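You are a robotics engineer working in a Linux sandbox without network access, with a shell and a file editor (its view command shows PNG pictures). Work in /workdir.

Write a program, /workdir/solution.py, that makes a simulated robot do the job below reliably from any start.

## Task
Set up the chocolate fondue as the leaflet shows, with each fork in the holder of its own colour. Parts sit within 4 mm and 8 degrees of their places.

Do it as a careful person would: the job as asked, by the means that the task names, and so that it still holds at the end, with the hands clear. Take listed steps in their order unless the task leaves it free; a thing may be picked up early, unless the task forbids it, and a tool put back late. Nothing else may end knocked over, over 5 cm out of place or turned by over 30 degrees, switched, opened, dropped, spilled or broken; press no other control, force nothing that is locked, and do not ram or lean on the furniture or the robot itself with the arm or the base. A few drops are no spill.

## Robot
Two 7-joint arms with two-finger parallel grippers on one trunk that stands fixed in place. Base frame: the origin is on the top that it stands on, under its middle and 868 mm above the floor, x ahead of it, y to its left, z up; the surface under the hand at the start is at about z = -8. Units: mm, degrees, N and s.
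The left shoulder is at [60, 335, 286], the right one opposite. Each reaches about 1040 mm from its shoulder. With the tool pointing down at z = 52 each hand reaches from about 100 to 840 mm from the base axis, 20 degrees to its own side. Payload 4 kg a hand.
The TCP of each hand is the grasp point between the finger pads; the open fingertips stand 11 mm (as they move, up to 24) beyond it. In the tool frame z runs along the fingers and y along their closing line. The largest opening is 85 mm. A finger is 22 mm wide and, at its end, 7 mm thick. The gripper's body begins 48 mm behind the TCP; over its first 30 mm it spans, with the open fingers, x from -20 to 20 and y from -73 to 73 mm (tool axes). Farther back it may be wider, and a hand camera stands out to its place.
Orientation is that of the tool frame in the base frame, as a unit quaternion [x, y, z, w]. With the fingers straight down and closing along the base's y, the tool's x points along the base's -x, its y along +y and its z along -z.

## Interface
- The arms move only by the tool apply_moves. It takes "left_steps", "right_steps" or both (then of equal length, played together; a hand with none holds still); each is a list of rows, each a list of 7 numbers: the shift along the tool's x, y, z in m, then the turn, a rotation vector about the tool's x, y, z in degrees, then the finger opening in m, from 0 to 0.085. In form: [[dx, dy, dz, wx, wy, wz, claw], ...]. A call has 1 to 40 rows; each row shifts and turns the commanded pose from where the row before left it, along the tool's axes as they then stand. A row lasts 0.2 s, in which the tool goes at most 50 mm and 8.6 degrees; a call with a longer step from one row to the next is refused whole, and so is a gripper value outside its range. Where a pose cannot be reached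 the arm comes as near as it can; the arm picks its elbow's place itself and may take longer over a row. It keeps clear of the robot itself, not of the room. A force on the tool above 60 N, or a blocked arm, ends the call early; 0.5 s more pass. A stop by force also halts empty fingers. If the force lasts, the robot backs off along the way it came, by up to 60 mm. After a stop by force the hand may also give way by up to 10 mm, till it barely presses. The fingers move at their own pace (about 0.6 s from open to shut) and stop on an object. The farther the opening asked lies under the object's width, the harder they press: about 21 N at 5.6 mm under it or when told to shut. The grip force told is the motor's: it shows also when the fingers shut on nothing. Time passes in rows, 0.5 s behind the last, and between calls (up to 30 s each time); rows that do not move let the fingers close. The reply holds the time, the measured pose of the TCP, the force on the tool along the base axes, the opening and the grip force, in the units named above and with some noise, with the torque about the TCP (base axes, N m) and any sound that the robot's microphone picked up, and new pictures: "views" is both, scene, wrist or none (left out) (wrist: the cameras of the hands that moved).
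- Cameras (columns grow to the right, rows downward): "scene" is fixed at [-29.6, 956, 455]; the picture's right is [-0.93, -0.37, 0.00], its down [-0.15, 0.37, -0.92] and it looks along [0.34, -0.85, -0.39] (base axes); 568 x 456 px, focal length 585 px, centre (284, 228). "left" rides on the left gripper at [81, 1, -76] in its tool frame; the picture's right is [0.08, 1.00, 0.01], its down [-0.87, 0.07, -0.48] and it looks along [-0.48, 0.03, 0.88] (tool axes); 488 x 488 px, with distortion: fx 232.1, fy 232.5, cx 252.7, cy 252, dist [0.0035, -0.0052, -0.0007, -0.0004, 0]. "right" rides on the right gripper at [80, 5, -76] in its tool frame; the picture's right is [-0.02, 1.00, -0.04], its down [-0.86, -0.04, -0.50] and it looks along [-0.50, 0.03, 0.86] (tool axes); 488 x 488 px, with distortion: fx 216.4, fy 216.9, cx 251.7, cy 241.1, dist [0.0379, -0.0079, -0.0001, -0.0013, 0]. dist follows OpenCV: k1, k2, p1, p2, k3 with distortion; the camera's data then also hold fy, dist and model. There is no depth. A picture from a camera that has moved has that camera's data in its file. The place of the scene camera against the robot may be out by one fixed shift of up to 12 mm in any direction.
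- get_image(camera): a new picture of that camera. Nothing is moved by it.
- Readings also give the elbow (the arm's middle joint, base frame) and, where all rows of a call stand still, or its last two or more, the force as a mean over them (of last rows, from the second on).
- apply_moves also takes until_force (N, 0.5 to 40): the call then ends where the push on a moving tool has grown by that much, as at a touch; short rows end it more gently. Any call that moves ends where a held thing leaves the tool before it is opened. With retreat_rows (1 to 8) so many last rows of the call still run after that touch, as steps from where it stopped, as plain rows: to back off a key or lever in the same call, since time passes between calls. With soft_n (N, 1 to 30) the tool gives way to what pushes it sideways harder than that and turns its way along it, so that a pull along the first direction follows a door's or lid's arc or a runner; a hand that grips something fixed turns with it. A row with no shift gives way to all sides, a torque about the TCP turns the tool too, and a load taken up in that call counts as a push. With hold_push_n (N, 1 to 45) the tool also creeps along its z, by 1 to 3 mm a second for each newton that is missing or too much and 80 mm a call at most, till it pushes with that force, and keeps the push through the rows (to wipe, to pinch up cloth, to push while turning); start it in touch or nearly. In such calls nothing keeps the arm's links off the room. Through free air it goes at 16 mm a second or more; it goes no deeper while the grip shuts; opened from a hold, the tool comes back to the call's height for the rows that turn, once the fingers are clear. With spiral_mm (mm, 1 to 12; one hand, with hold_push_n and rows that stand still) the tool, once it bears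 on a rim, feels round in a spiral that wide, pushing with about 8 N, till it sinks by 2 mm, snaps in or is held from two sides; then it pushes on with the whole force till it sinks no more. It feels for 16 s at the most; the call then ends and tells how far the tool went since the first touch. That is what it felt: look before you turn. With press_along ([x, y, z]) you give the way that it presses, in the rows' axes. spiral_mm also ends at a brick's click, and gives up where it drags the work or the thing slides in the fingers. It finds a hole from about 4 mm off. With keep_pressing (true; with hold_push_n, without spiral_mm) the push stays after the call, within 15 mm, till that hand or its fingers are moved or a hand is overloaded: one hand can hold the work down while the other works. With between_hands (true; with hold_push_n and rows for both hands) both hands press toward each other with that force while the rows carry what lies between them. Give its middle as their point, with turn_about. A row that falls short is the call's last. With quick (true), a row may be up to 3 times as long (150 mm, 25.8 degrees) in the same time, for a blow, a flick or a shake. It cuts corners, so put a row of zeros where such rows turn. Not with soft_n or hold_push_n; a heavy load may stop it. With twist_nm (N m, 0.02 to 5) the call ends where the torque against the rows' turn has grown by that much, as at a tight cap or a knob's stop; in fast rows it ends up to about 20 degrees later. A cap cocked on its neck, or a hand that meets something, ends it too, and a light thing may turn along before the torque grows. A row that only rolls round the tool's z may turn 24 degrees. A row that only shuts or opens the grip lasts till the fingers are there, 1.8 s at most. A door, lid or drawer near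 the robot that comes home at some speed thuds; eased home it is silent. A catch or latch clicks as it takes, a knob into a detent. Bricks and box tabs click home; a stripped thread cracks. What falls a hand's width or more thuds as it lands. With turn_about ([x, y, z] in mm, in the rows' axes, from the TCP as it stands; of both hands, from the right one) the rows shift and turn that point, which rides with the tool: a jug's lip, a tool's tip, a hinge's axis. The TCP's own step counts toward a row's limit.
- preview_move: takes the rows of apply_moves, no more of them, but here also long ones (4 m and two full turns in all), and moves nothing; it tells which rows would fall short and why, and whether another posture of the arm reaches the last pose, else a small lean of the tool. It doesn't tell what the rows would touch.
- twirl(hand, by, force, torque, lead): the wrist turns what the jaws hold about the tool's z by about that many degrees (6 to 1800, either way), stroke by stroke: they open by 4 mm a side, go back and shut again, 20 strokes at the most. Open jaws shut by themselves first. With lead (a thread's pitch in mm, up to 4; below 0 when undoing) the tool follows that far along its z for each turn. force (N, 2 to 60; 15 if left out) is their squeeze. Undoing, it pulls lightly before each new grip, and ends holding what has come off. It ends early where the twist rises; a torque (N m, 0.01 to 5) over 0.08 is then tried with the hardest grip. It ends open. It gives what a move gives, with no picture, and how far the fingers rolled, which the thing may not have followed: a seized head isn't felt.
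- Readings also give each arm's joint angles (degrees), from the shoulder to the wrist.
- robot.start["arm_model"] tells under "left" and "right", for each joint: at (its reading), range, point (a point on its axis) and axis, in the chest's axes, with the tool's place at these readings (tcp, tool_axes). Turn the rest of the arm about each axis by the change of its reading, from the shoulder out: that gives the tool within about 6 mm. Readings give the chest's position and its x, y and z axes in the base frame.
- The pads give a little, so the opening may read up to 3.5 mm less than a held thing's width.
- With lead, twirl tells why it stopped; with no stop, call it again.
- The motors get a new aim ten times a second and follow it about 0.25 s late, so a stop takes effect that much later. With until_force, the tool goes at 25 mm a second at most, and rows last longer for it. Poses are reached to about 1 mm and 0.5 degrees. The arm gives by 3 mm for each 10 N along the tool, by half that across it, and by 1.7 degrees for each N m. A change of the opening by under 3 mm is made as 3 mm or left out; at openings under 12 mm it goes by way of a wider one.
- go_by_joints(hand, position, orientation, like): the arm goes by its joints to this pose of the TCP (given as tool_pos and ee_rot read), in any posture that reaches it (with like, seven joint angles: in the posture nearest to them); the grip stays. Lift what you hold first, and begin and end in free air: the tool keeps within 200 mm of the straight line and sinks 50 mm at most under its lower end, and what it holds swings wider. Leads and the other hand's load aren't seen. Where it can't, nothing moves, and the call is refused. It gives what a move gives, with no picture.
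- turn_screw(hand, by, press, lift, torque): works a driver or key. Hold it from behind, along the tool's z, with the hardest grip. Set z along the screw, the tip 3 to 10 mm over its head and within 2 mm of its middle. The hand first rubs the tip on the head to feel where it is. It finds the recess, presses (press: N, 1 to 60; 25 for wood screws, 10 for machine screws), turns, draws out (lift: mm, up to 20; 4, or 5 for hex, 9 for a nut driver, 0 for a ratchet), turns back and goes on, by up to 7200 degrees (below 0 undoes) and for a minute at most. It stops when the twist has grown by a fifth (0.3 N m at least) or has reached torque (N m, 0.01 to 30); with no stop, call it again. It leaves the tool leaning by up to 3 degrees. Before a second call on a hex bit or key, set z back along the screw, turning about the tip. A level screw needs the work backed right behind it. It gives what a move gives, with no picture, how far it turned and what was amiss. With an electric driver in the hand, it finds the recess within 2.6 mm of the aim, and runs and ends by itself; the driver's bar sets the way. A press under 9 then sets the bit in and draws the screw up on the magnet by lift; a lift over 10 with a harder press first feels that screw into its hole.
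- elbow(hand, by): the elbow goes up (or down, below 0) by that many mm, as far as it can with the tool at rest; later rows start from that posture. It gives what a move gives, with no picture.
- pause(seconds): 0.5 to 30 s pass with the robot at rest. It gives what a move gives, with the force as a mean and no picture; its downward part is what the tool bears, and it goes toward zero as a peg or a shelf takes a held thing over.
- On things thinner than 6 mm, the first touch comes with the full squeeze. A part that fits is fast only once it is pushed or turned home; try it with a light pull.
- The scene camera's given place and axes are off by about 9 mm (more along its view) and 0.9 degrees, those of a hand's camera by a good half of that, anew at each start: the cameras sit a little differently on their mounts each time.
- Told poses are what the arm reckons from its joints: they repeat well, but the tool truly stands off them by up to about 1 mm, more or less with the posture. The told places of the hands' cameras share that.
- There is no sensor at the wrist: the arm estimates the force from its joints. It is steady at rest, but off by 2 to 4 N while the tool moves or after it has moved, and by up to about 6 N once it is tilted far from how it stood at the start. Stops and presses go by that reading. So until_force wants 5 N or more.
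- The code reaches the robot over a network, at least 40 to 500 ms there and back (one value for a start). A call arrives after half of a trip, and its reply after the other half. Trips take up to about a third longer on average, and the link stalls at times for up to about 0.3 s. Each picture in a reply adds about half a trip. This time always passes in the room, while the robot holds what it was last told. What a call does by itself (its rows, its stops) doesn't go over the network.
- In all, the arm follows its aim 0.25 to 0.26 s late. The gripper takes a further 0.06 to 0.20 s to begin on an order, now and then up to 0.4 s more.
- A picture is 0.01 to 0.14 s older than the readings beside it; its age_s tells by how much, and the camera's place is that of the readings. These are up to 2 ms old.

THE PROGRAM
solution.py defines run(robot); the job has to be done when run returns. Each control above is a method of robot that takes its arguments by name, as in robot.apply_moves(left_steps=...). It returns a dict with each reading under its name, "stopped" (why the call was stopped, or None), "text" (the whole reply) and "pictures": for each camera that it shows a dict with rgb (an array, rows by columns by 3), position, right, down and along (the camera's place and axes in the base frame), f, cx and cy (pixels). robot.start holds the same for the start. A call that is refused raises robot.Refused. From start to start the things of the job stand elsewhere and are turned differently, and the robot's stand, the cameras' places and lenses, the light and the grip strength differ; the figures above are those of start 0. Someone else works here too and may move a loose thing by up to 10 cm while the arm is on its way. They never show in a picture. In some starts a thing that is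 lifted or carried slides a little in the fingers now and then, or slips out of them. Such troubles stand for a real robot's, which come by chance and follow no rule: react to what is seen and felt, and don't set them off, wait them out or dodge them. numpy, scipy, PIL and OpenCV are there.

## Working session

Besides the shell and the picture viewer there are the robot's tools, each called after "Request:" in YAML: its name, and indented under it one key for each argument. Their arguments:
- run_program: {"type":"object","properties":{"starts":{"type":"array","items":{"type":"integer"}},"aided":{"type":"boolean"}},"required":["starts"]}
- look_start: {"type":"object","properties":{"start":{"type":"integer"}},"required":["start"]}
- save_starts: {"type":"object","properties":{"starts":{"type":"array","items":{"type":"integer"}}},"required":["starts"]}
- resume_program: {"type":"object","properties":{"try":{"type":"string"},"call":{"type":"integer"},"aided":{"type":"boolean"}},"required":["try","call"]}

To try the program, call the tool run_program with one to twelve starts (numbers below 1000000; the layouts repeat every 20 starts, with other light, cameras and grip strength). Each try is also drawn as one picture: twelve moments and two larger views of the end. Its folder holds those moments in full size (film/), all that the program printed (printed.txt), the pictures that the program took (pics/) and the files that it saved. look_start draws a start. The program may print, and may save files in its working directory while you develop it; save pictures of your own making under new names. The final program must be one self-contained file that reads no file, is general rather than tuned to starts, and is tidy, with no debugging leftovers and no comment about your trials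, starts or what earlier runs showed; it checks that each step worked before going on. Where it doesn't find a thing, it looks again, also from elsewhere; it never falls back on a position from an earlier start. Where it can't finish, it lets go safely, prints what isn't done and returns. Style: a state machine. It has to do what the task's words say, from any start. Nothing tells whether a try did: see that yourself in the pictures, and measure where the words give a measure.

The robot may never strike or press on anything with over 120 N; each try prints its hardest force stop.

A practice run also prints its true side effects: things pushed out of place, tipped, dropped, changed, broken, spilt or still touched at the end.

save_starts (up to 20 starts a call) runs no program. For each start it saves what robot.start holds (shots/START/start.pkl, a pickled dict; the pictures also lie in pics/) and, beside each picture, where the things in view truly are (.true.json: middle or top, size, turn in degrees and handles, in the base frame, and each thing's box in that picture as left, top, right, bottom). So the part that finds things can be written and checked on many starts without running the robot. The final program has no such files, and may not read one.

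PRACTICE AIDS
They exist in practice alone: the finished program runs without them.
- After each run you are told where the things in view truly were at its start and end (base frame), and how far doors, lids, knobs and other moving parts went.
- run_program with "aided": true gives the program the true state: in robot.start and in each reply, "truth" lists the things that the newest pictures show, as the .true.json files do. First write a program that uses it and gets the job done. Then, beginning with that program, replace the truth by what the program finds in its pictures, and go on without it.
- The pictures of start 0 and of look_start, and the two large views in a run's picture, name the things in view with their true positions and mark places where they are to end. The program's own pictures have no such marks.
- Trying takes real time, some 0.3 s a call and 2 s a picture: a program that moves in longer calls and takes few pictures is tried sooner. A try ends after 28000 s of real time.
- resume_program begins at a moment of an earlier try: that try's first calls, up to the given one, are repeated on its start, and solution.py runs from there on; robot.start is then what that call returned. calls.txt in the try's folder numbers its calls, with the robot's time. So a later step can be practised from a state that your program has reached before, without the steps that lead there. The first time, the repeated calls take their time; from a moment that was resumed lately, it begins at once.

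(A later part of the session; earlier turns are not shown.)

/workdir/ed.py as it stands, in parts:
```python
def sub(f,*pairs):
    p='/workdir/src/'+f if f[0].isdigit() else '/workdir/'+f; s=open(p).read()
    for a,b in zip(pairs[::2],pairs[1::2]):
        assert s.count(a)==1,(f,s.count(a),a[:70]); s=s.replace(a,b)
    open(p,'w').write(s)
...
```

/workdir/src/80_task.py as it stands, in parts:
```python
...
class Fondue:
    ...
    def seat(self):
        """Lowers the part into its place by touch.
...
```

```bash
cd /workdir && cat src/10_head.py src/20_geom.py src/30_view.py src/35_kit.py
```

```text
"""Sets up the chocolate fondue as its leaflet shows.

Order: burner cup, fuel tub, flame ring, three legs, pot ring, pot, four forks.
All positions come from the hand cameras, which are first calibrated on the
speckles of the granite base.  A state machine then takes each part through
find, grasp, carry, seat, release and verify.  Units: mm, degrees, N.
"""
from dataclasses import dataclass, field, replace
from itertools import product

import cv2
import numpy as np
from scipy.optimize import least_squares
from scipy.spatial.transform import Rotation
# ---------------------------------------------------------------- geometry

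UP = np.array([0.0, 0.0, 1.0])
DOWN = np.diag([-1.0, 1.0, -1.0])


def first(pair):
    return pair[0]


def turn(vector):
    """Rotation matrix of a rotation vector in degrees."""
    return cv2.Rodrigues(np.radians(np.asarray(vector, float)))[0]


def spin(yaw):
    return turn([0, 0, yaw])


def pointing(axis):
    """Axes whose z is the given direction and whose y is level."""
    x, y, z = axis
    return spin(np.degrees(np.arctan2(y, x))) @ turn([0, np.degrees(np.arctan2(np.hypot(x, y), z)), 0])


def rotvec(R):
    return Rotation.from_matrix(R).as_rotvec(degrees=True)


def frame(yaw, tilt=0.0, roll=0.0):
    """Tool axes: fingers down, turned by yaw; a negative tilt raises the camera."""
    return spin(yaw) @ turn([0, -tilt, 0]) @ turn([roll, 0, 0]) @ DOWN


def angles(R, near=0.0):
    """Inverse of frame(), with the yaw unwrapped toward `near`."""
    M = R @ DOWN
    yaw = np.degrees(np.arctan2(M[1, 0], M[0, 0]))
    return np.array([near + wrap(yaw - near), np.degrees(np.arcsin(M[2, 0])),
                     np.degrees(np.arctan2(M[2, 1], M[2, 2]))])


def wrap(angle, period=360.0):
    return (angle + period / 2) % period - period / 2


def norm(v):
    return np.linalg.norm(v, axis=-1)


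def unit(v):
    return v / np.maximum(norm(v), 1e-9)[..., None]


def polar(radius, angle, z=0.0):
    a = np.radians(angle)
    return np.stack(np.broadcast_arrays(radius * np.cos(a), radius * np.sin(a), z), -1)


def around(count):
    return np.arange(count) * 360.0 / count


@dataclass
class Pose:
    p: np.ndarray
    R: np.ndarray = field(default_factory=lambda: np.eye(3))

    def __call__(self, points):
        return np.asarray(points, float) @ self.R.T + self.p

    def __matmul__(self, other):
        return Pose(self(other.p), self.R @ other.R)

    def inverse(self):
        return Pose(-self.R.T @ self.p, self.R.T)

    def moved(self, shift):
        return Pose(self.p + shift, self.R)

    def nudged(self, x):
        """Shifted by x[:3] and turned about its origin by x[3:], in outer axes."""
        return Pose(self.p + x[:3], turn(x[3:]) @ self.R)

    @property
    def axis(self):
        return self.R[:, 2]

    @property
    def lean(self):
        return np.degrees(np.arccos(np.clip(self.R[2, 2], -1, 1)))

    @property
    def yaw(self):
        return np.degrees(np.arctan2(self.R[1, 0] - self.R[0, 1], self.R[0, 0] + self.R[1, 1]))


def grid(pose, half_x, half_y, step):
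    """Points on the xy plane of a pose, laid out as a picture."""
    x, y = np.meshgrid(np.arange(-half_x, half_x + 1e-6, step), np.arange(-half_y, half_y + 1e-6, step))
    return pose(np.stack([x, y, 0 * x], -1))


# ---------------------------------------------------------------- the hand

CAMERA_IN_TOOL = np.array([80.0, 0.0, -76.0])
PAD_HALF_WIDTH = 11.0


def tip_reach(gap):
    """How far the fingertips stand beyond the TCP at this opening."""
    return 11 + 57 * (np.sqrt(1 - ((gap / 2 - 6) / 57) ** 2) - 0.768)


def prism(half_width, corners, step=6.0):
    """Points on a plate with these corners in the yz plane, reaching `half_width` to either side in x."""
    corners = np.array(corners, float)
    rim = np.concatenate([np.linspace(a, b, int(norm(b - a) / step) + 1, endpoint=False)
                          for a, b in zip(corners, np.roll(corners, -1, 0))])
    return np.array([[x, y, z] for x in np.linspace(-half_width, half_width, int(2 * half_width / step) + 2)
                     for y, z in rim])


def box(low, high, step=9.0):
    """Points on the surface of a box."""
    axes = [np.linspace(a, b, int((b - a) / step) + 2) for a, b in zip(low, high)]
    points = np.stack(np.meshgrid(*axes), -1).reshape(-1, 3)
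    return points[((points == low) | (points == high)).any(1)]


def finger_bodies(gap):
    """The two pads, then the links behind them, each as points in tool axes."""
    g, t = gap / 2, tip_reach(gap)
    crank = np.radians(33) - np.arcsin((g - 6) / 57)
    y, z = 31 + 32 * np.cos(crank), -83 + 32 * np.sin(crank)
    one_side = [prism(PAD_HALF_WIDTH, [(g, t), (g + 7.5, t), (g + 14, t - 32), (g, t - 38)]),
                prism(13.5, [(g + 2, t - 38), (g + 14, t - 32), (g + 31, t - 46), (g + 31, t - 57), (g + 2, t - 52)]),
                prism(13.5, [(g + 31, t - 48), (y + 7, z + 2), (y, z - 7), (g + 20, t - 55)]),
                prism(19.5, [(g + 2, t - 42), (g + 12, t - 42), (20, -78), (8, -72)])]
    return [body * (1, side, 1) for body in one_side for side in (1, -1)]


PALM = [box((-20, -38, -78), (20, 38, -52)),
        np.concatenate([polar(r, around(28), z) for z in range(-140, -77, 10) for r in (38, 29)])]
BEHIND_PALM = [box((-60, -20, -120), (-38, 20, -85)), box((66, -16, -125), (100, 20, -70)),
               box((-46, -46, -330), (46, 46, -138), 20), box((46, -46, -170), (82, 46, -138), 15)]
# ---------------------------------------------------------------- pictures

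class View:
    """A picture of a hand camera, with its lens and its place."""

    def __init__(self, picture, tool, gap):
        self.rgb = np.asarray(picture["rgb"], np.float32)
        self.tool, self.gap = tool, gap
        axes = np.array([picture["right"], picture["down"], picture["along"]]).T
        self.told = Pose(np.array(picture["position"], float), Rotation.from_matrix(axes).as_matrix())
        self.focal = np.array([picture["f"], picture.get("fy", picture["f"])])
        self.centre = np.array([picture["cx"], picture["cy"]]) - 0.5
        self.dist = np.array(picture.get("dist", np.zeros(5)), float)
        self.size = np.array(self.rgb.shape[1::-1])
        self.adjust(np.zeros(6), np.ones(3))

    def mount(self, correction):
        self.pose = self.told @ Pose(correction[:3], turn(correction[3:]))

    def adjust(self, correction, white):
        """Applies the camera's calibration: its true mounting and its white balance."""
        self.mount(correction)
        self.colour = self.rgb * np.float32(white)
        self.grey = self.colour.mean(2)
        self.clear = 1 - self.cover([self.tool(body) for body in finger_bodies(self.gap) + PALM], 4)

    def cover(self, bodies, margin):
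        """Mask of the pixels behind some convex bodies, each given by its points."""
        mask = np.zeros(self.rgb.shape[:2], np.uint8)
        for points in bodies:
            local = (points - self.pose.p) @ self.pose.R
            points = points[local[:, 2] > 0.35 * norm(local[:, :2])]
            if len(points) > 2:
                cv2.fillConvexPoly(mask, cv2.convexHull(np.round(self.project(points)).astype(np.int32)), 1)
        return cv2.dilate(mask, np.ones((2 * margin + 1,) * 2, np.uint8)).astype(np.float32)

    def clear_of(self, points):
        """Mask of the pixels that show neither the hand nor a dense cloud of points."""
        mask = np.pad(self.clear, 1)
        columns, rows = np.clip(np.round(self.project(points)) + 1, 0, self.size + 1).astype(int).T
        mask[rows, columns] = 0
        return cv2.erode(mask[1:-1, 1:-1], np.ones((4, 4), np.uint8))

    def distort(self, x, y):
        k1, k2, p1, p2, k3 = self.dist
        r2 = np.minimum(x * x + y * y, 3.0)
        gain = 1 + r2 * (k1 + r2 * (k2 + r2 * k3))
        return np.stack([x * gain + 2 * p1 * x * y + p2 * (r2 + 2 * x * x),
                         y * gain + p1 * (r2 + 2 * y * y) + 2 * p2 * x * y], -1)

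    def project(self, points):
        local = (points - self.pose.p) @ self.pose.R
        depth = np.maximum(local[..., 2], 0.1 * norm(local) + 1e-6)
        return self.distort(local[..., 0] / depth, local[..., 1] / depth) * self.focal + self.centre

    def rays(self, pixels):
        """Lines of sight through pixels, in camera axes."""
        seen = (pixels - self.centre) / self.focal
        ideal = seen.copy()
        for _ in range(6):
            ideal += seen - self.distort(ideal[..., 0], ideal[..., 1])
        return np.concatenate([ideal, np.ones(ideal.shape[:-1] + (1,))], -1)

    def on_level(self, rays, z):
        d = rays @ self.pose.R.T
        return self.pose.p + d * ((z - self.pose.p[2]) / d[..., 2])[..., None]

    def sample(self, image, points):
        return lookup(image, self.project(points))


def lookup(image, pixels):
    """Values of an image at an array of pixel positions; zero outside it."""
    flat = np.float32(pixels).reshape(-1, 2)
    padded = np.zeros((len(flat) // 1024 + 1, 1024, 2), np.float32)
    padded.reshape(-1, 2)[:len(flat)] = flat
    values = cv2.remap(image, padded, None, cv2.INTER_LINEAR)
    return values.reshape((-1,) + image.shape[2:])[:len(flat)].reshape(pixels.shape[:-1] + image.shape[2:])


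def blur(image, sigma):
    return cv2.GaussianBlur(image, (0, 0), sigma)


def ramp(value, low, high):
    return np.clip((value - low) / (high - low), 0, 1)
# ---------------------------------------------------------------- the kit, at its nominal size

@dataclass
class Tube:
    """An upright rod or ring within a part."""
    z0: float
    z1: float
    radius: float
    hole: float = 0.0
    x: float = 0.0
    y: float = 0.0
    top_radius: float = None
    marked: tuple = ()      # radii of the circles on its top that show against the part itself
    drawn: bool = True      # False if it only stands in for a shape's bulk

    def __post_init__(self):
        if self.top_radius is None:
            self.top_radius = self.radius

    def scaled(self, k):
        return Tube(*(k * v for v in (self.z0, self.z1, self.radius, self.hole, self.x, self.y, self.top_radius)),
                    tuple(k * r for r in self.marked), self.drawn)


@dataclass
class Grip:
    """How a part is held: across its middle, or by its wall at `offset` from the middle."""
    width: float
    tips: tuple             # heights for the lowest fingertip corner, the best one first
    offset: float = 0.0
    lying: tuple = ()       # the best, lowest and highest place on its axis at which to take it when it lies
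    play: tuple = (1.5, 0.3, 1.5, 0.4, 2, 0.4)      # how it may settle in the fingers, along and about the tool's axes

    def scaled(self, k):
        return replace(self, width=k * self.width, tips=tuple(k * z for z in self.tips), offset=k * self.offset,
                       lying=tuple(k * z for z in self.lying))


@dataclass
class Kind:
    """What a part looks like.  Its origin is the middle of its underside."""
    name: str
    tubes: list
    probes: list = ()       # (paint, height, inner radius, outer radius, weight): what to look for
    may_lean: float = 3.0   # how far from upright it is commonly found
    tips_over: bool = False     # whether it stands only by leaning on its holder
    period: float = 0.0     # the turn after which it looks the same; 0 if it is round
    key: tuple = None       # (paint, points, share): at least that share of the points shows the paint; -1: none does
    coat: tuple = None      # (paint, range of heights, radius): where that paint shows from any side
    grip: Grip = None
    least: tuple = (0, 0)   # the least score of the probes and the least share of edges that count as seeing it

    def scaled(self, k):
        return replace(self, tubes=[t.scaled(k) for t in self.tubes],
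                       grip=self.grip and self.grip.scaled(k),
                       coat=self.coat and (self.coat[0], np.multiply(self.coat[1], k), self.coat[2] * k),
                       key=self.key and (self.key[0], self.key[1] * k, self.key[2]),
                       probes=[(paint, z * k, r0 * k, r1 * k, w) for paint, z, r0, r1, w in self.probes])

    @property
    def height(self):
        return max(t.z1 for t in self.tubes)

    @property
    def slender(self):
        return self.height > 5 * self.radius

    @property
    def slack(self):
        """How far it can slide down in the fingers before it leaves them."""
        return self.height - self.grip.tips[0]

    @property
    def radius(self):
        return max(np.hypot(t.x, t.y) + max(t.radius, t.top_radius) for t in self.tubes)


COLOURS = ("red", "green", "blue", "yellow")
SLAB_HALF = np.array([130.0, 82.0])
SLAB_THICKNESS = 18.2
OWN_ERROR = np.array([0.35, 0.35, 0.35, 0.06, 0.06, 0.06])
HOLDER_SPOTS = np.array([[x * 110.2, y * 39.4, 0] for x in (-1, 1) for y in (-1, 1)])
HOLDER_HEIGHT = 38.8
SOCKET_SPOTS = polar(61.05, np.array([90, 210, 330]))
SOCKET_HEIGHT = 14.65
ROD_PLAY, WALL_PLAY = (0.2, 0.2, 1, 0.15, 0.15, 0.1), (2, 1, 2, 2, 3, 2)

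BASE = Kind("granite base",
            [Tube(0, HOLDER_HEIGHT, 11.27, 4.3, x, y, marked=(4.3,)) for x, y, _ in HOLDER_SPOTS]
            + [Tube(0, SOCKET_HEIGHT, 10.3, 5, x, y) for x, y, _ in SOCKET_SPOTS] + [Tube(0, 4.95, 30.4, 26.6)])
CUP = Kind("burner cup", [Tube(0, 25, 25.4, 22.2, marked=(25.4, 22.2)), Tube(0, 2.5, 22.5)],
           [("rim", 25, 21, 26.5, 1), ("grey", 25, 0, 24, 0.4), ("grey", 25, 29, 34, -0.3), ("iron", 25, 22, 25, -0.5)],
           coat=("grey", (2, 23), 20), grip=Grip(50.8, (8, 13.5), lying=(13, 2, 23)), least=(0.78, 0.58))
TUB = Kind("fuel tub", [Tube(0, 33.7, 20.5, marked=(18.25,))], [("blue", 33.7, 0, 17, 1), ("blue", 33.7, 23, 28, -1)],
           may_lean=25, key=("blue", polar(15, around(16), 33.7), 0.55), coat=("grey", (3, 30), 12),
           grip=Grip(41, (23.5,), lying=(17, 4, 30)), least=(0.42, 0.4))
FLAME = Kind("flame ring", [Tube(0, 17.8, 27.9, 10.5, marked=(10.5,))],
             [("copper", 17.8, 12, 27, 0.9), ("copper", 17.8, 0, 8, -0.3), ("copper", 17.8, 32, 38, -0.7),
              ("rim", 17.8, 9, 12, 0.4)],
             period=45, key=("copper", polar(19.5, around(8), 17.8), -1), coat=("copper", (3, 15), 19),
             grip=Grip(55.8, (4,), lying=(9, 0, 18)), least=(0.6, 0.55))
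LEG = Kind("leg", [Tube(0, 11, 4.2), Tube(11, 13.5, 4.6, top_radius=7.4), Tube(13.5, 86.5, 7.4), Tube(86.5, 94, 3.8),
                   Tube(94, 98.6, 3.8, top_radius=1.5)],
           [("iron", z, *band) for z in (20, 40, 60, 80) for band in ((0, 5, 0.25), (11, 15, -0.25))],
           coat=("iron", (15, 85), 0),
           grip=Grip(14.8, (35, 44, 54, 64), lying=(58, 14, 86), play=ROD_PLAY), least=(0.3, 0.48))
RING = Kind("pot ring", [Tube(0, 7.6, 55, 45.5)] + [Tube(0, 7.6, 11.2, 5, x, y) for x, y, _ in SOCKET_SPOTS],
            [("iron", 6, 46, 54, 1), ("iron", 6, 28, 39, -0.7), ("iron", 6, 60, 68, -0.4)],
            period=120, key=("iron", np.concatenate([spot + polar(8, around(8), 6) for spot in SOCKET_SPOTS]), 0.4),
            coat=("iron", (2, 6), 50), grip=Grip(11.2, (-6, -2, 2.4), 49.6, play=WALL_PLAY), least=(0.3, 0.55))
POT = Kind("pot", [Tube(0, 8, 43), Tube(8, 17.3, 46.5, top_radius=52.8), Tube(17.3, 66.6, 52.8, marked=(49.5, 52.8)),
                   *[Tube(48, 66, 9, x=x, drawn=False) for x in range(60, 104, 7)]],
           [("rim", 67, 49, 54, 1), ("red", 67, 0, 44, -0.4), ("red", 45, 50, 60, 0.6)], may_lean=12,
           period=360, key=("red", np.array([[x, y, 56] for x in range(66, 108, 6) for y in (-7, 0, 7)]), 0.4),
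           coat=("red", (15, 60), 53), grip=Grip(6.6, (42,), 49.6, play=WALL_PLAY), least=(0.45, 0.45))
FORKS = {colour: Kind(f"{colour} fork",
                      [Tube(0, 44, 2.6, drawn=False), Tube(44, 90, 1.8), Tube(90, 96, 3.7, top_radius=5.8),
                       Tube(96, 133.5, 5.8, top_radius=5.9, marked=(5.9,)), Tube(133.5, 146.3, 5.9, top_radius=6.3),
                       Tube(146.3, 153.5, 6.3, top_radius=4.7)],
                      [(colour, z, 0, 4, 1 / 3) for z in (138, 143, 148)] + [(colour, 143, 10, 14, -1)],
                      may_lean=6, tips_over=True, coat=(colour, (136, 151), 0),
                      key=(colour, np.concatenate([polar(3.5, around(5), z) for z in (139, 145, 151)]), 0.3),
                      grip=Grip(12.2, (91, 101, 112, 122), lying=(110, 98, 146), play=ROD_PLAY), least=(0.55, 0.4))
         for colour in COLOURS}

GLASSES = [Kind("glass", [Tube(0, z + 7, 30, top_radius=40)], [("rim", z, r - 2.5, r + 1.5, 1)])
           for z in (66, 72, 78) for r in (32, 35)]
BLOCK_HEIGHT = 11.7
STAND_SPOTS = np.array([[197 + 59.1 * k, -54.1, -SLAB_THICKNESS] for k in range(4)])     # the forks' stands on the board
BOARD_FITTINGS = Kind("stands and blocks of the board, from under the base's middle",
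                      [Tube(0, 12, 12, x=-171.5, y=y) for y in (4.5, 59.5, 113.5)]
                      + [Tube(0, 40, 11.6, x=x, y=y) for x, y, _ in STAND_SPOTS]
                      + [Tube(0, BLOCK_HEIGHT, 7, x=x - 295, y=y + 65)
                         for r in (40, 50, 60) for x, y, _ in polar(r, around(4))])
BOARD_MIDDLE, BOARD_HALF, BOARD_THICKNESS = np.array([0, 19.5]), np.array([435, 133]), 12.0


@dataclass(eq=False)
class Item:
    """A thing in the room."""
    kind: Kind
    pose: Pose
    inspections: int = 0    # how often it has been looked at from close by
    vague: bool = False     # whether it is seen too poorly to tell its ends apart

    @property
    def middle(self):
        return self.pose(self.kind.height / 2 * UP)

    @property
    def top(self):
        return self.surface(5)[:, 2].max()

    def surface(self, step=1.4):
        points = []
        for t in self.kind.tubes:
            widest = max(t.radius, t.top_radius)
            a = around(int(6.3 * widest / step) + 4)
            for share in np.linspace(0, 1, int((t.z1 - t.z0) / step) + 2):
                outer, z = t.radius + share * (t.top_radius - t.radius), t.z0 + share * (t.z1 - t.z0)
                radii = np.append(np.arange(t.hole, outer, step), outer) if share in (0, 1) else [outer]
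                points += [polar(r, a, z) + (t.x, t.y, 0) for r in radii]
        return self.pose(np.concatenate(points))
```

```bash
cd /workdir && sed -n 1,330p src/80_task.py
```

```text
# ---------------------------------------------------------------- the job

@dataclass(eq=False)
class Step:
    """One part to be put in its place."""
    name: str
    kind: Kind
    spot: np.ndarray        # where its origin ends, in the base's axes at the nominal size
    entry: float            # how far above that it first meets its seat
    cover: str = None       # the later part that hides it
    placed: Item = None
    tries: int = 0          # how often it has been let go in its place
    rests: int = 0          # how often it has been set down on the way
    stowings: int = 0       # how often it has been tried to put it into a stand till its turn comes
    failed: list = field(default_factory=list)      # tool poses at which picking it up went wrong


def leaflet_steps(base):
    steps = [Step(CUP.name, CUP, 0 * UP, 5, FLAME.name),
             Step(TUB.name, TUB, 3 * UP, 23, FLAME.name),
             Step(FLAME.name, FLAME, 25 * UP, 12, POT.name),
             *[Step(f"leg {k + 1}", LEG, spot, 15, RING.name) for k, spot in enumerate(SOCKET_SPOTS[[2, 0, 1]])],
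             Step(RING.name, RING, 86.5 * UP, 13, POT.name),
             Step(POT.name, POT, 80 * UP, 14),
             *[Step(FORKS[colour].name, FORKS[colour], base.holders[colour], 39)
               for colour in sorted(COLOURS, key=lambda colour: base.holders[colour][0])]]
    k = base.size
    return [replace(step, kind=step.kind.scaled(k), spot=step.spot * k, entry=step.entry * k) for step in steps]


class Fondue:
    """The state machine.  Each state does one thing, checks it, and returns the next state."""
    MOST_SETBACKS, MOST_TRIES, MOST_AUDITS = 25, 5, 4
    LEAST_SUPPORT = 0.53    # the share of its edges that a newly found part must show
    ZONES = {"left": 330.0, "middle": 0.0, "right": -300.0}     # along the board, from the base
    ASIDES = ((0, 0), (0, 0), (2, 0), (-2, 0), (4, 0), (0, 0), (-4, 0),     # along and across the pads
              (0, 2), (0, -2), (6, 0), (-6, 0), (3, 1.5), (-3, 1.5), (3, -1.5), (-3, -1.5), (0, 0))

    def __init__(self, robot):
        self.link = Link(robot)
        self.arms = {name: Arm(self.link, name) for name in ("left", "right")}
        self.arm = None         # the arm at work; the other one is parked
        self.slab = None        # rough pose of the granite
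        self.bases = {}         # the base as each hand's camera has measured it
        self.steps, self.loose, self.glass = [], [], []
        self.step = self.plan = self.target = None
        self.direct = True      # whether the plan ends in the part's place, or only at a rest on the board
        self.grasped = self.in_hand = None      # the carried part in tool axes: as taken, and as last seen
        self.second_go = False  # whether the carried part has already met with trouble
        self.setbacks = self.audits = 0

    def run(self):
        state = self.find_base
        while state:
            try:
                state = state()
            except Trouble as trouble:
                print(f"{self.step.name if self.step else 'looking round'}: {trouble}")
                self.setbacks += 1
                if state == self.finish:
                    break
                state = self.recover
            if state and self.setbacks >= self.MOST_SETBACKS:
                state = self.finish
        left_over = [step.name for step in self.steps if not step.placed] if self.steps else ["everything"]
        print("Not done: " + ", ".join(left_over) if left_over else "The fondue is set up.")

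    # -- getting about

    @property
    def base(self):
        return self.bases.get(self.arm.name) or self.bases["left"]

    def parts(self):
        return self.loose + [step.placed for step in self.steps if step.placed]

    def things(self):
        base = self.base
        fittings = Item(BOARD_FITTINGS.scaled(base.size), base.pose.moved(-SLAB_THICKNESS * base.size * UP))
        return [Item(BASE.scaled(base.size), base.pose), fittings, *self.glass, *self.parts()]

    def terrain(self, without=None):
        return Terrain(self.base.ground(surroundings=True), [thing for thing in self.things() if thing is not without])

    def way(self, terrain, start, goal, load=None):
        """A route that stays above any loose part that someone could push into it, even if the load slides."""
        line = np.linspace(start[:2], goal[:2], 20)
        tops = [item.top for item in self.loose if norm(line - item.pose.p[:2]).min() < 220]
        body = np.concatenate(hand_points(85))
        if load:
            body = np.concatenate([body, load.surface(5), load.surface(5) + max(0, load.kind.slack - 30) * UP])
        return route(self.arm, terrain, start, goal, body, max(tops, default=0) + 12)

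    def fly(self, goal):
        arm = self.arm
        if self.bases:
            arm.travel(self.way(self.terrain(), arm.stance, arm.stance_at(goal)), still=2)
        else:
            arm.travel([arm.stance_at(goal)], still=2)

    def bring(self, goal):
        """Flies with the part in the fingers."""
        arm, load = self.arm, Item(self.step.kind, self.in_hand)
        arm.travel(self.way(self.terrain(), arm.stance, arm.stance_at(goal), load), still=2)

    def look_from(self, goal):
        self.fly(goal)
        return self.arm.look()

    def park(self):
        side = self.arm.side
        self.arm.unwind(Pose(np.array([150, 800, 420.0]), frame(-100)) if side > 0
                        else Pose(np.array([330, -620, 370.0]), frame(-170)))

    def stand_by(self):
        """Brings the working arm into an easy posture high over its side of the board."""
        side = self.arm.side
        tool = Pose(np.array([340, 130 + 230 * side, 370.0]), frame(-165 if side > 0 else -140))
        if self.arm.tool.p[2] < 360:
            self.fly(tool)
        self.arm.unwind(tool)

    def handier(self, ease):
        """The arm at work if it has enough ease, else the one that has more."""
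        return max(ease, key=lambda arm: min(ease[arm], 12) + (arm is self.arm))

    def take_over(self, arm):
        if arm is not self.arm:
            self.stand_by()
            self.park()
            self.arm = arm
            self.stand_by()
        elif abs(arm.reading("joint angles")[2]) > 60:
            self.stand_by()

    # -- looking

    def confirm(self, item, views, spread=(2, 2, 0.5, 1, 1, 2)):
        """An item's pose as the views show it; False if it is not about where it was, None if they do not tell."""
        kind, others = item.kind, [thing for thing in self.things() if thing is not item]
        found = fit(kind, item.pose, views, spread, others=others)
        if kind.tips_over and item.pose.lean < 10:
            rim = Pose(item.pose(HOLDER_HEIGHT * UP))
            starts = [rim.nudged(np.r_[0, 0, 0, lean]) @ rim.inverse() @ item.pose
                      for lean in (0 * UP, *polar(3.5, around(6)))]
            found = max([found] + [fit(kind, start, views, (1.5, 1.5, 0.3, 3, 3, 0), (5, 3, 2, 1.2), others, pivot=rim)
                                   for start in starts], key=lambda other: other.support)
        if found.count < 15 + 15 * len(views):
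            return None
        if kind.period > 120 and len(views) > 2:
            found.pose = turned_to_key(kind, found.pose, views)
        return found.pose if convincing(kind, found, views) else False

    def missing(self):
        """The kinds of the parts that are still needed and whose place is not known."""
        kinds = [step.kind for step in self.steps if not step.placed]
        for item in self.loose:
            kinds.pop([kind.name for kind in kinds].index(item.kind.name))
        return kinds

    def scan(self, zone, again):
        """Looks at one zone of the board from several sides and brings the list of loose parts up to date."""
        middle = self.base.pose.p[1] + self.ZONES[zone]
        height, yaw = (280 if zone == "left" else 330) + 25 * again, -90 - 25 * again
        spots = [(380, -120), (250, -120), (250, 10), (380, 10), (380, 140), (250, 140)]
        stations = [camera_at([x + 25 * again, middle + y, height], yaw, -10) for x, y in spots]
        ease = {arm: min(map(arm.ease, stations)) for arm in self.arms.values()}
        self.take_over(self.arms.get(zone) or self.handier(ease))
        self.arm.opening = 85
        views = [self.look_from(station) for station in stations if self.arm.ease(station) > 0]
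        centre = np.array([320, middle, self.base.board_level])
        for item in [i for i in self.loose if abs(i.pose.p[1] - middle) < 200]:
            if self.confirm(item, views) is False:
                self.loose.remove(item)
        for kind in self.missing():
            found = self.find_standing(kind, views, centre, 200)
            if found:
                self.loose.append(Item(kind, found.pose))
        if zone == "left":
            self.glass = [find_glass(views, self.base)]
        return views, centre

    def fenced_ground(self):
        """The ground, raised where no part is looked for: at the arms' columns and at what stands round the board."""
        ground = self.base.ground()
        fenced = self.base.ground(surroundings=True) > ground
        for arm in self.arms.values():
            fenced |= norm(Terrain.points()[..., :2] - arm.shoulder[:2]) < 85
        return np.where(fenced, 300, ground)

    def find_standing(self, kind, views, centre, half):
        """The fit of a part of this kind that stands round `centre` or on the base and is not yet known, or None."""
        base = self.base
        other_level = BLOCK_HEIGHT if kind.name == RING.name else -BOARD_THICKNESS
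        levels = base.board_level + np.array([0, other_level]) * base.size
        spots = [spot for z in levels for spot in candidates(kind, views, [*centre[:2], z], (half, half), 5)]
        spots += candidates(kind, views, base.pose.p, (90, 135), 3)
        spots += [candidates(kind, views, base.pose(step.spot), (15, 15), 1)[0]
                  for step in self.steps if step.kind.name == kind.name and (step.tries or step is self.step)]
        known, ground = [thing for thing in self.things() if thing.kind.name == kind.name], self.fenced_ground()
        spots = [(score - (max(ground[Terrain.cells(point)] - point[2], 0) / 30) ** 2, point) for score, point in spots]
        for score, point in sorted(spots, key=first, reverse=True):
            if score > kind.least[0] and all(norm(item.pose.p - point) > 12 for item in known):
                found = settle(kind, point, views, self.things())
                new = all(norm((item.pose.p - found.pose.p)[:2]) > 10 for item in known)
                if new and found.support > self.LEAST_SUPPORT and convincing(kind, found, views):
                    return found
        return None

    def find_fallen(self, kind, views, centre, half):
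        """The likeliest fit of a part of this kind in any posture round `centre`."""
        base = self.base
        terrain = Terrain(base.ground(), self.things())
        terrain.ground = self.fenced_ground()
        space = np.concatenate([grid(Pose(np.array([*centre[:2], base.board_level + z])), half, half, 4).reshape(-1, 3)
                                for z in range(-8, 130, 6)])
        holders = Item(Kind("holders", BASE.tubes[:4]).scaled(base.size), base.pose)
        z, cells = space[:, 2], Terrain.cells(space)
        in_reach = (z > terrain.ground[cells]) & (z < terrain.maps[-1][cells] + kind.height / 2 + kind.radius)
        return fit_fallen(Likeness(kind, views, [holders, *self.parts()], terrain), space[in_reach])

    def look_round(self, point, floor):
        """Close views of a point from the four easiest sides, with the hand above the floor."""
        terrain, hand = self.terrain(), np.concatenate(hand_points(70))
        stations = {arm: [] for arm in self.arms.values()}
        for heading in around(7) + 7 * self.setbacks:
            options = [(off, tool.moved(max(0, terrain.lift_needed(tool(hand)), floor - tool(hand)[:, 2].min()) * UP))
                       for off, tool in close_views(point, heading)]
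            for arm, best in stations.items():
                best.append(max(((arm.ease(tool) - 0.5 * off, tool) for off, tool in options), key=first))
        stations = {arm: sorted(best, key=first)[-4:] for arm, best in stations.items()}
        self.take_over(self.handier({arm: best[0][0] for arm, best in stations.items()}))
        arm = self.arm
        arm.opening = 85
        tools = [tool for _, tool in stations[arm] if arm.ease(tool) > 2]
        return [self.look_from(tool) for tool in sorted(tools, key=lambda tool: arm.stance_at(tool)[3])
                if arm.can_follow(self.way(terrain, arm.stance, arm.stance_at(tool)))]

    def inspect(self, item):
        """Looks closely at a loose item that is in doubt.  Corrects its pose, or strikes it off."""
        views = self.look_round(item.middle, item.top + 15)
        self.loose.remove(item)
        if len(views) >= 3:
            found = self.find_standing(item.kind, views, item.middle, 130)
            if not found or found.support < 0.7:
                fallen = self.find_fallen(item.kind, views, item.middle, 110)
                least = self.LEAST_SUPPORT + (0 if item.kind.slender else 0.1)
                found = fallen if fallen.support > (found.support + 0.1 if found else least) else found
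            if found:
                vague = found.pose.lean > 45 and found.lead < (0.03 if found.support > 0.66 else 0.1)
                self.loose.append(Item(item.kind, found.pose, item.inspections + 1, vague))

    def in_place(self, step, pose):
        off = self.base.pose.inverse() @ pose
        turned = abs(wrap(off.yaw, step.kind.period)) if step.kind.period > 90 else 0
        half_way = step.kind.height / 2 * UP
        middle_off = norm(off(half_way) - step.spot - half_way) if step.tries < self.MOST_TRIES else 0
        return max(norm(off.p - step.spot), middle_off) < 3.3 + 0.1 * step.tries and max(off.lean, turned) < 6.5

    def gone(self, step, views):
        """Whether the views show that a placed part is no longer there."""
        hidden = any(other.placed for other in self.steps if other.name == step.cover)
        return bool(step.placed) and not hidden and self.confirm(step.placed, views) is False

    def measure(self, steps, views):
        """Measures placed parts.  One that is off its place or is not seen there counts as loose again."""
        for step, pose in [(step, self.confirm(step.placed, views, (2, 2, 2, 2, 2, 3))) for step in steps]:
            item = step.placed
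            item.pose = pose or item.pose
            if not (pose and self.in_place(step, pose)):
                step.placed = None
                self.loose.append(item)
            if not pose:
                self.inspect(item)

    def holding(self):
        return 0.3 * self.step.kind.grip.width < self.arm.gap < self.step.kind.grip.width + 3.5

    def check_hold(self, view, slide=0.0):
        """Makes sure that the part is still in the fingers, and measures how it sits there now.

        `slide` is how far it may have slid down in them.
        """
        if not self.holding():
            raise Trouble("it slipped out of the fingers")
        kind, tool = self.step.kind, view.tool
        found = fit(kind, tool @ self.grasped, [view], kind.grip.play, pivot=tool)
        if slide:
            slid = fit(kind, (tool @ self.in_hand).moved(-slide * UP), [view], kind.grip.play, pivot=tool)
            if slid.support > max(found.support + 0.12, kind.least[1]) and slid.count > 25:
                found, self.grasped = slid, tool.inverse() @ slid.pose
        if found.support >= kind.least[1]:
            self.in_hand = tool.inverse() @ found.pose

    # -- states

    def find_base(self):
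        for self.arm in (self.arms["right"], self.arms["left"]):
            self.arm.travel([np.r_[self.arm.tool.p[:2], 360, self.arm.stance[3:]]])
            self.park()
        self.stand_by()
        for x, y in ((290, 60), (330, -60), (350, 200), (420, 60)):
            self.slab = find_granite(self.look_from(camera_at([x, y, 380], -110, -15)), 22.0)
            if self.slab:
                return self.measure_base
        raise Trouble("the granite base is not in sight")

    def measure_base(self):
        """Calibrates the working arm's camera on the granite, and measures the base with it."""
        arm = self.arm
        heading = (-95 if arm.side > 0 else 5) - 5 * (self.setbacks % 3)
        orbit = [(330, 0, -10), (200, 0, 25), (215, -45, -22), (150, -90, 0), (240, -135, -15), (200, -180, 25)]
        stations = [looking_at(self.slab.p, distance, heading + yaw, tilt) for distance, yaw, tilt in orbit]
        stations += [camera_at(self.slab.p + (x, y * arm.side, 270), yaw, -5)
                     for x, y, yaw in ((60, 170, -150 + 30 * arm.side), (0, -110, -125 - 15 * arm.side))]
        views = [self.look_from(station) for station in stations]
        views = views[3:] + views[:3]
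        result = calibrate(views, self.slab)
        if result is None:
            raise Trouble("the views of the granite do not agree")
        arm.mounting, own, level = result
        slab = Pose(np.array([*self.slab.p[:2], level]), self.slab.R)
        arm.white = white_balance(views, slab)
        for view, extra in zip(views, own):
            view.adjust(arm.mounting + extra, arm.white)
        base = self.bases[arm.name] = Base(views, slab)
        self.slab, self.steps = base.pose, self.steps or leaflet_steps(base)
        return self.survey

    def survey(self):
```

```bash
cd /workdir && sed -n 330,629p src/80_task.py
```

```text
    def survey(self):
        self.scan(self.arm.name, 0)
        if len(self.bases) < 2:
            self.take_over(self.arms["right"])
            return self.measure_base
        self.step = self.steps[0]
        return self.search if self.missing() else self.choose

    def search(self):
        """Looks for the parts whose place is not known, first where the hand is."""
        offset = self.arm.tool.p[1] - self.base.pose.p[1]
        for again, zone in product((0, 1), sorted(self.ZONES, key=lambda zone: abs(self.ZONES[zone] - offset))):
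            views, centre = self.scan(zone, again)
            for kind in self.missing():
                found = self.find_fallen(kind, views, centre, 210)
                if found.support > 0.47 - 0.17 * again:
                    self.loose.append(Item(kind, found.pose))
                    self.inspect(self.loose[-1])
            if not self.missing():
                break
        if all(item.kind.name != self.step.kind.name for item in self.loose):
            print(f"{self.step.name}: not found")
            return self.finish
        return self.choose

    def choose(self):
        """Takes the next step of the leaflet, and plans which arm does it and how."""
        due = next((step for step in self.steps if not step.placed), None)
        self.step = step = self.stowing(due) or due
        if step is None:
            self.audits += 1
            return self.audit if self.audits <= self.MOST_AUDITS else self.finish
        items = [item for item in self.loose if item.kind.name == step.kind.name]
        for item in items:
            if self.in_place(step, item.pose):
                step.placed = item
                self.loose.remove(item)
                return self.choose
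        if not items:
            return self.search
        items = [item for item in items if self.in_seat(item)] or items
        fallen, upright = ([item for item in items if (item.pose.lean > 45) == lies] for lies in (True, False))
        for group, rest in product((fallen, upright), (None, 0, 90, 180)):
            self.direct = rest is None
            plans = [plan for item in group for plan in self.plans_for(item, rest)]
            best = min(plans, key=lambda plan: plan.cost + 4 * (plan.arm is not self.arm), default=None)
            for self.plan in sorted(plans, key=lambda plan: (plan.arm is not best.arm, plan.cost)):
                self.take_over(self.plan.arm)
                if self.arm.can_follow(self.rehearsal()):
                    return self.approach
        return self.shove if step is due else self.choose

    def stowing(self, due):
        """A step on the side for a fork that stands outside the stands, where it could topple: it goes into one."""
        base = self.base
        free = [spot for spot in STAND_SPOTS * base.size
                if all(norm(base.pose(spot) - item.pose.p) > 8 for item in self.loose)]
        for step, item in product(self.steps, self.loose):
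            foot = base.pose.inverse()(item.pose.p)
            shaky = item.kind.tips_over and item.pose.lean < 20 and norm(STAND_SPOTS * base.size - foot).min() > 8
            if shaky and free and step.name == item.kind.name and step is not due and step.tries + step.stowings < 3:
                step.stowings += 1
                return replace(step, spot=min(free, key=lambda spot: norm(spot - foot)))
        return None

    def in_seat(self, item):
        return norm(item.pose.p - self.base.pose(self.step.spot)) < 7 and item.pose.lean < 10

    def plans_for(self, item, rest):
        """Plans that take the item to its place, or else to a rest on the board at that lean.

        A fallen rod can go straight to its place.  A stout part is stood up on the board first.
        """
        step, terrain, arms = self.step, self.terrain(without=item), self.arms.values()
        fallen, rod, vague = item.pose.lean > 45, step.kind.slender, item.vague and step.rests < 2
        if not {None: not fallen or (rod and not vague), 0: fallen and not rod and not vague, 90: fallen,
                180: item.pose.lean > 135 and not rod}[rest] or (fallen and not step.kind.grip.lying):
            return []
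        if rest is None:
            places = {arm: [self.bases[arm.name].pose @ Pose(step.spot, spin(yaw))
                            for yaw in np.arange(0, 360, step.kind.period or 15)] for arm in arms}
        else:
            places = dict.fromkeys(arms, [pose @ Pose(np.zeros(3), spin(yaw))
                                          for pose in resting_places(arms, terrain, self.base, step.kind, rest)
                                          for yaw in around(12) if norm(pose.p - item.pose.p) > 30])
        return [plan for arm in arms for plan in plan_grasps(arm, item, terrain, places[arm], step.failed)]

    def shove(self):
        """Where no grip fits: pushes the part gently into the open, once it has been seen from close by."""
        item = next(item for item in self.loose if item.kind.name == self.step.kind.name)
        terrain, failed = self.terrain(without=item), self.step.failed
        ways = [way for arm in self.arms.values() if item.inspections and not self.in_seat(item)
                for way in plan_shoves(arm, item, terrain, self.base.board_level, failed) if way[0] < np.inf]
        if ways:
            _, arm, tool, shift = min(ways, key=first)
            failed.append(tool)
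            self.take_over(arm)
            self.fly(self.over(tool))
            arm.set_fingers(0)
            if arm.feel_to(tool, 3) < 3:
                item.pose = item.pose.moved(shift - unit(shift) * arm.feel_to(tool.moved(shift), 3))
            arm.feel_to(self.over(arm.tool), 10)
        self.inspect(item)
        raise Trouble("neither hand could get hold of it")

    def over(self, tool):
        """The pose straight above a tool's pose in which the hand is well clear of everything."""
        hand = np.concatenate([*hand_points(70), *finger_bodies(20)])
        return tool.moved(max(0, self.terrain().lift_needed(tool(hand))) * UP)

    def hover(self):
        """The stance over the planned grasp from which the part is looked at."""
        pick = self.plan.item.pose @ self.plan.held
        return self.arm.stance_at(pick.moved(self.terrain().lift_needed(pick(np.concatenate(hand_points(70)))) * UP))

    def rehearsal(self):
        """The stances of the whole planned step."""
        arm, plan, terrain = self.arm, self.plan, self.terrain(without=self.plan.item)
        pick, place = (arm.stance_at(pose @ plan.held) for pose in (plan.item.pose, plan.place))
        return (self.way(terrain, arm.stance, self.hover()) + [pick]
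                + self.way(terrain, pick, place, Item(self.step.kind, plan.held.inverse())))

    def approach(self):
        """Goes over the part, and checks that it and its neighbours are still where they were."""
        arm, item = self.arm, self.plan.item
        arm.opening = 70
        hover = self.hover()
        arm.travel(self.way(self.terrain(), arm.stance, hover)[:-1], still=2)
        views = [arm.look()]
        moved = [other for other in self.loose if norm(other.pose.p - item.pose.p) < 220
                 and not other.inspections and self.confirm(other, views) is False]
        if not moved:
            if arm.tool.p[2] > hover[2] + 10 and arm.feel_to(pose_of(hover), 10) > 3:
                self.step.failed.append(pose_of(hover))
                raise Trouble("something is in the way")
            views.append(arm.look())
            if self.confirm(item, views[1:]) or item.inspections > 1:
                item.pose = item.pose.lean < 45 and self.confirm(item, views) or item.pose
                return self.grasp
            arm.feel_to(views[0].tool, 10)
        for other in moved or [item]:
            print(f"The {other.kind.name} may have moved.")
            self.inspect(other)
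        return self.search if self.missing() else self.choose

    def grasp(self):
        arm, item = self.arm, self.plan.item
        pick = item.pose @ self.plan.held
        self.step.failed.append(pick)
        arm.set_fingers(self.plan.opening)
        if arm.feel_to(pick, 5) > 3:
            raise Trouble("the fingers met something on the way down")
        self.loose.remove(item)
        arm.set_fingers(0)
        if not self.holding():
            raise Trouble(f"the fingers shut to {arm.gap:.1f} mm")
        self.step.failed.pop()
        miss = arm.tool.inverse() @ pick
        along_pads = Pose(miss.p * (1, 0, 1), turn(rotvec(miss.R) * (0, 1, 0)))
        self.in_hand = self.grasped = along_pads @ self.plan.held.inverse()
        self.check_hold(arm.look())
        return self.lift

    def lift(self):
        """Raises the part.  If it lay partly under something, it is then drawn out lengthwise."""
        arm, item = self.arm, self.plan.item
        self.second_go, self.target = False, self.plan.place
        if self.direct and self.in_seat(item) and item.kind.period < 90:
            return self.centre
        stopped = arm.move(arm.tool.moved(50 * UP), 8)
        self.check_hold(arm.look())
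        if stopped:
            raise Trouble(stopped)
        if item.pose.lean > 45:
            terrain, body = self.terrain(), item.surface(5) + 50 * UP
            back = unit((arm.tool.p - item.middle) * (1, 1, 0))
            way_out = next((d for d in range(0, 130, 10) if terrain.clearance(body + d * back) >= 3), 0)
            arm.feel_to(arm.tool.moved(way_out * back), 8)
        return self.carry if self.direct else self.rest

    def set_down(self, pose):
        """Puts the carried part down by touch."""
        arm = self.arm
        home = pose @ self.in_hand.inverse()
        self.bring(home.moved(75 * UP))
        arm.feel_to(home.moved(-9 * UP), 3)
        self.loose.append(Item(self.step.kind, pose))
        self.let_go(self.loose[-1])

    def let_go(self, item):
        arm = self.arm
        arm.set_fingers(item.kind.grip.width + RELEASE_PLAY)
        self.in_hand = None
        arm.feel_to(arm.tool.moved((item.top - arm.tool.p[2] + 90) * UP), 10)

    def rest(self):
        """Sets the part down on the board, to take it anew."""
        self.setbacks += 1
        self.step.rests += 1
        self.set_down(self.plan.item.pose if self.direct else self.plan.place)
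        self.inspect(self.loose[-1])
        return self.choose

    def carry(self):
        """Takes the part over its place, and looks once more at the base."""
        arm, base = self.arm, self.base
        goal = self.plan.place.moved((self.step.entry + max(32, self.step.kind.slack)) * UP) @ self.in_hand.inverse()
        self.bring(goal)
        view = arm.look()
        self.check_hold(view)
        self.target = (base.seen_in(view) or base.pose) @ base.pose.inverse() @ self.plan.place
        return self.seat

    def seat(self):
        """Lowers the part into its place by touch.

        An early touch means that it is on the rim or has slid down in the fingers.  Unless it is seen to have slid,
        which does not show on rods or black iron, it is tried further aside till it sinks well below the rim.
        """
        arm, step, rim = self.arm, self.step, 0.0
        axes, telling = spin(arm.stance[3])[:, :2], step.kind.coat[0] != "iron" and not step.kind.slender
        for aside in self.ASIDES:
            final = self.target.moved(axes @ aside) @ self.in_hand.inverse()
            arm.feel_to(final.moved((arm.tool.p - final.p) * UP), 10)
            if arm.feel_to(final.moved(-9 * UP), 2) < 3:
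                raise Trouble("it met no seat")
            short = arm.tool.p[2] - final.p[2]
            self.check_hold(arm.look(), short if telling and 2.5 < short < step.kind.slack else 0)
            part = arm.tool @ self.in_hand
            deep = part.p[2] - self.target.p[2] < max(2.8, step.entry / 2, step.entry - 12)
            if (deep or rim - short > max(6, 0.7 * step.entry)) and part.lean < 4:
                return self.centre if step.kind.tips_over else self.release
            rim = max(rim, short)
            arm.feel_to(arm.tool.moved((step.entry + 5) * UP), 5)
        raise Trouble("it did not go all the way in")

    def centre(self):
        """Shifts the part within its seat.  A fork is stood against its holder's wall, where it stays nearly upright."""
        arm = self.arm
        part = arm.tool @ self.in_hand
        goal = Pose(np.r_[self.target.p[:2], part.p[2] + 1], spin(part.yaw))
        if self.step.kind.tips_over:
            side = polar((-1) ** self.step.tries, arm.stance[3])
            goal = goal.nudged(np.r_[2.0 * side, 1.05 * np.cross(UP, side)])
            arm.move(goal @ self.in_hand.inverse(), 3, until_force=2 * TOUCH)
            goal = goal.moved(-2.2 * UP)
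        arm.move(goal @ self.in_hand.inverse(), 3, until_force=2 * TOUCH)
        return self.release

    def release(self):
        step, item = self.step, Item(self.step.kind, self.plan.place)
        if step not in self.steps:
            self.loose.append(item)
            self.let_go(item)
            self.inspect(item)
            return self.choose
        step.placed, step.tries = item, step.tries + 1
        self.let_go(item)
        return self.verify

    def verify(self):
        """Measures the part that was let go, and checks that the earlier ones are still there."""
        self.arm.set_fingers(70)
        views = [self.base.anchor(self.arm.look())]
        self.measure([self.step], views)
        return self.audit if self.step.name == "leg 3" or any(self.gone(s, views) for s in self.steps) else self.choose

    def audit(self):
        """Looks at the set-up from several sides, and measures the pot and the forks once more."""
        views = self.look_round(self.base.pose(120 * UP), self.base.pose.p[2] + 200)
        views = [self.base.anchor(view) for view in views]
        self.measure([step for step in self.steps[:-5] if self.gone(step, views)]
                     + [step for step in self.steps[-5:] if step.placed], views)
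        return self.finish if all(step.placed for step in self.steps) else self.choose

    def recover(self):
        """After trouble: goes on with the part if it is still held, else backs off and looks round."""
        if len(self.bases) < 2:
            return self.measure_base if self.bases else self.find_base
        arm = self.arm
        if self.in_hand and self.holding():
            arm.feel_to(arm.tool.moved(25 * UP), 8)
            self.second_go = not self.second_go
            return self.carry if self.direct and self.second_go else self.rest
        self.in_hand = None
        arm.set_fingers(max(arm.opening, arm.gap + 8))
        arm.feel_to(arm.tool.moved(60 * UP), 10)
        return self.search if self.step else self.choose

    def finish(self):
        """Sets down what is still held, and takes the hand away."""
        if self.in_hand and self.holding():
            self.set_down(self.plan.item.pose)
        self.stand_by()
        self.park()
        return None


def run(robot):
    Fondue(robot).run()
```

```bash
cd /workdir && python3 - <<'P'
from ed import *
sub('35_kit.py',"for k in range(4)])     # the forks' stands on the board","for k in range(4)])     # the forks' stands")
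sub('80_task.py','"""Shifts the part within its seat.  A fork is stood against its holder\'s wall, where it stays nearly upright."""','"""Shifts the part within its seat.  A fork is stood against its holder\'s wall, to stay nearly upright."""')
P
./build.sh; awk 'length>120' solution.py | wc -l; cp solution.py final_031.py; grep -n "fork" runs/030_start154/log.txt | head -30; python3 -m pyflakes solution.py 2>&1 | head
```

```text
0
23:   standing red fork 0.87 [194.3 -291.4 9.1] lean 0.2 yaw 0.0
24:   standing yellow fork 0.86 [185.4 -402.8 8.9] lean 0.3 yaw 0.0
25:   standing green fork 0.79 [183.6 -242.1 9.6] lean 5.5 yaw 0.1
26:   standing blue fork 0.91 [190.1 -347.0 8.9] lean 0.1 yaw 0.0
35:  loose red fork [194.3 -291.4 9.1] lean 0.2 yaw 0.0
36:  loose yellow fork [185.4 -402.8 8.9] lean 0.3 yaw 0.0
37:  loose green fork [183.6 -242.1 9.6] lean 5.5 yaw 0.1
38:  loose blue fork [190.1 -347.0 8.9] lean 0.1 yaw 0.0
44:  plan green fork left [-277 -3 5] held [82 0 0] open 36 cost 8.8 place [198.8 -236.0 8.9] lean 0.0 yaw -4.5
45:== green fork approach t=189.3
48:     TRUE green dipping fork [190.0, -239.0, 81.0] z [9.0, 154.0] tilt 6 yaw -86.0
49:   confirm red fork v1 sup 0.86 n 42 d [-0.7 -0.1 -0.0] -> [193.6 -291.5 9.0] lean 0.5 yaw 0.0 mid [194.2 -291.5 81.5]
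50:   confirm yellow fork v1 sup 0.87 n 39 d [0.5 1.2 -0.0] -> [185.9 -401.5 8.9] lean 0.9 yaw 0.0 mid [185.8 -402.7 81.4]
51:   confirm green fork v1 sup 0.93 n 96 d [-0.3 0.2 -0.0] -> [183.2 -241.9 9.6] lean 5.7 yaw 0.0 mid [189.8 -238.9 81.7]
52:   confirm blue fork v1 sup 0.85 n 72 d [0.3 0.3 0.1] -> [190.4 -346.7 9.0] lean 0.2 yaw -0.0 mid [190.4 -346.9 81.5]
55:     TRUE green dipping fork [190.0, -239.0, 81.0] z [9.0, 154.0] tilt 6 yaw -86.0
56:   confirm green fork v1 sup 0.90 n 98 d [0.1 0.5 -0.2] -> [183.7 -241.6 9.5] lean 5.3 yaw 0.0 mid [189.9 -239.0 81.7]
57:   confirm green fork v2 sup 0.91 n 195 d [-0.1 0.9 -0.1] -> [183.5 -241.3 9.6] lean 5.4 yaw 0.1 mid [189.8 -238.8 81.7]
58:== green fork grasp t=200.4
63:     TRUE green dipping fork [190.0, -239.0, 81.0] z [9.0, 154.0] tilt 6 yaw -86.0
65:== green fork lift t=206.7
68:     TRUE green dipping fork [189.0, -240.0, 131.0] z [59.0, 204.0] tilt 6 yaw -86.0
70:== green fork carry t=209.9
73:     TRUE green dipping fork [199.0, -237.0, 177.0] z [105.0, 249.0] tilt 0 yaw -91.0
76:== green fork seat t=214.3
82:     TRUE green dipping fork [198.0, -236.0, 81.0] z [9.0, 153.0] tilt 0 yaw -91.0
85:== green fork centre t=229.6
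88:== green fork release t=232.0
91:   INSPECT green fork mid [198.8 -236.0 81.4] lean 0
94:     TRUE green dipping fork [198.0, -235.0, 81.0] z [9.0, 154.0] tilt 2 yaw -92.0
python3.13: No module named pyflakes
```

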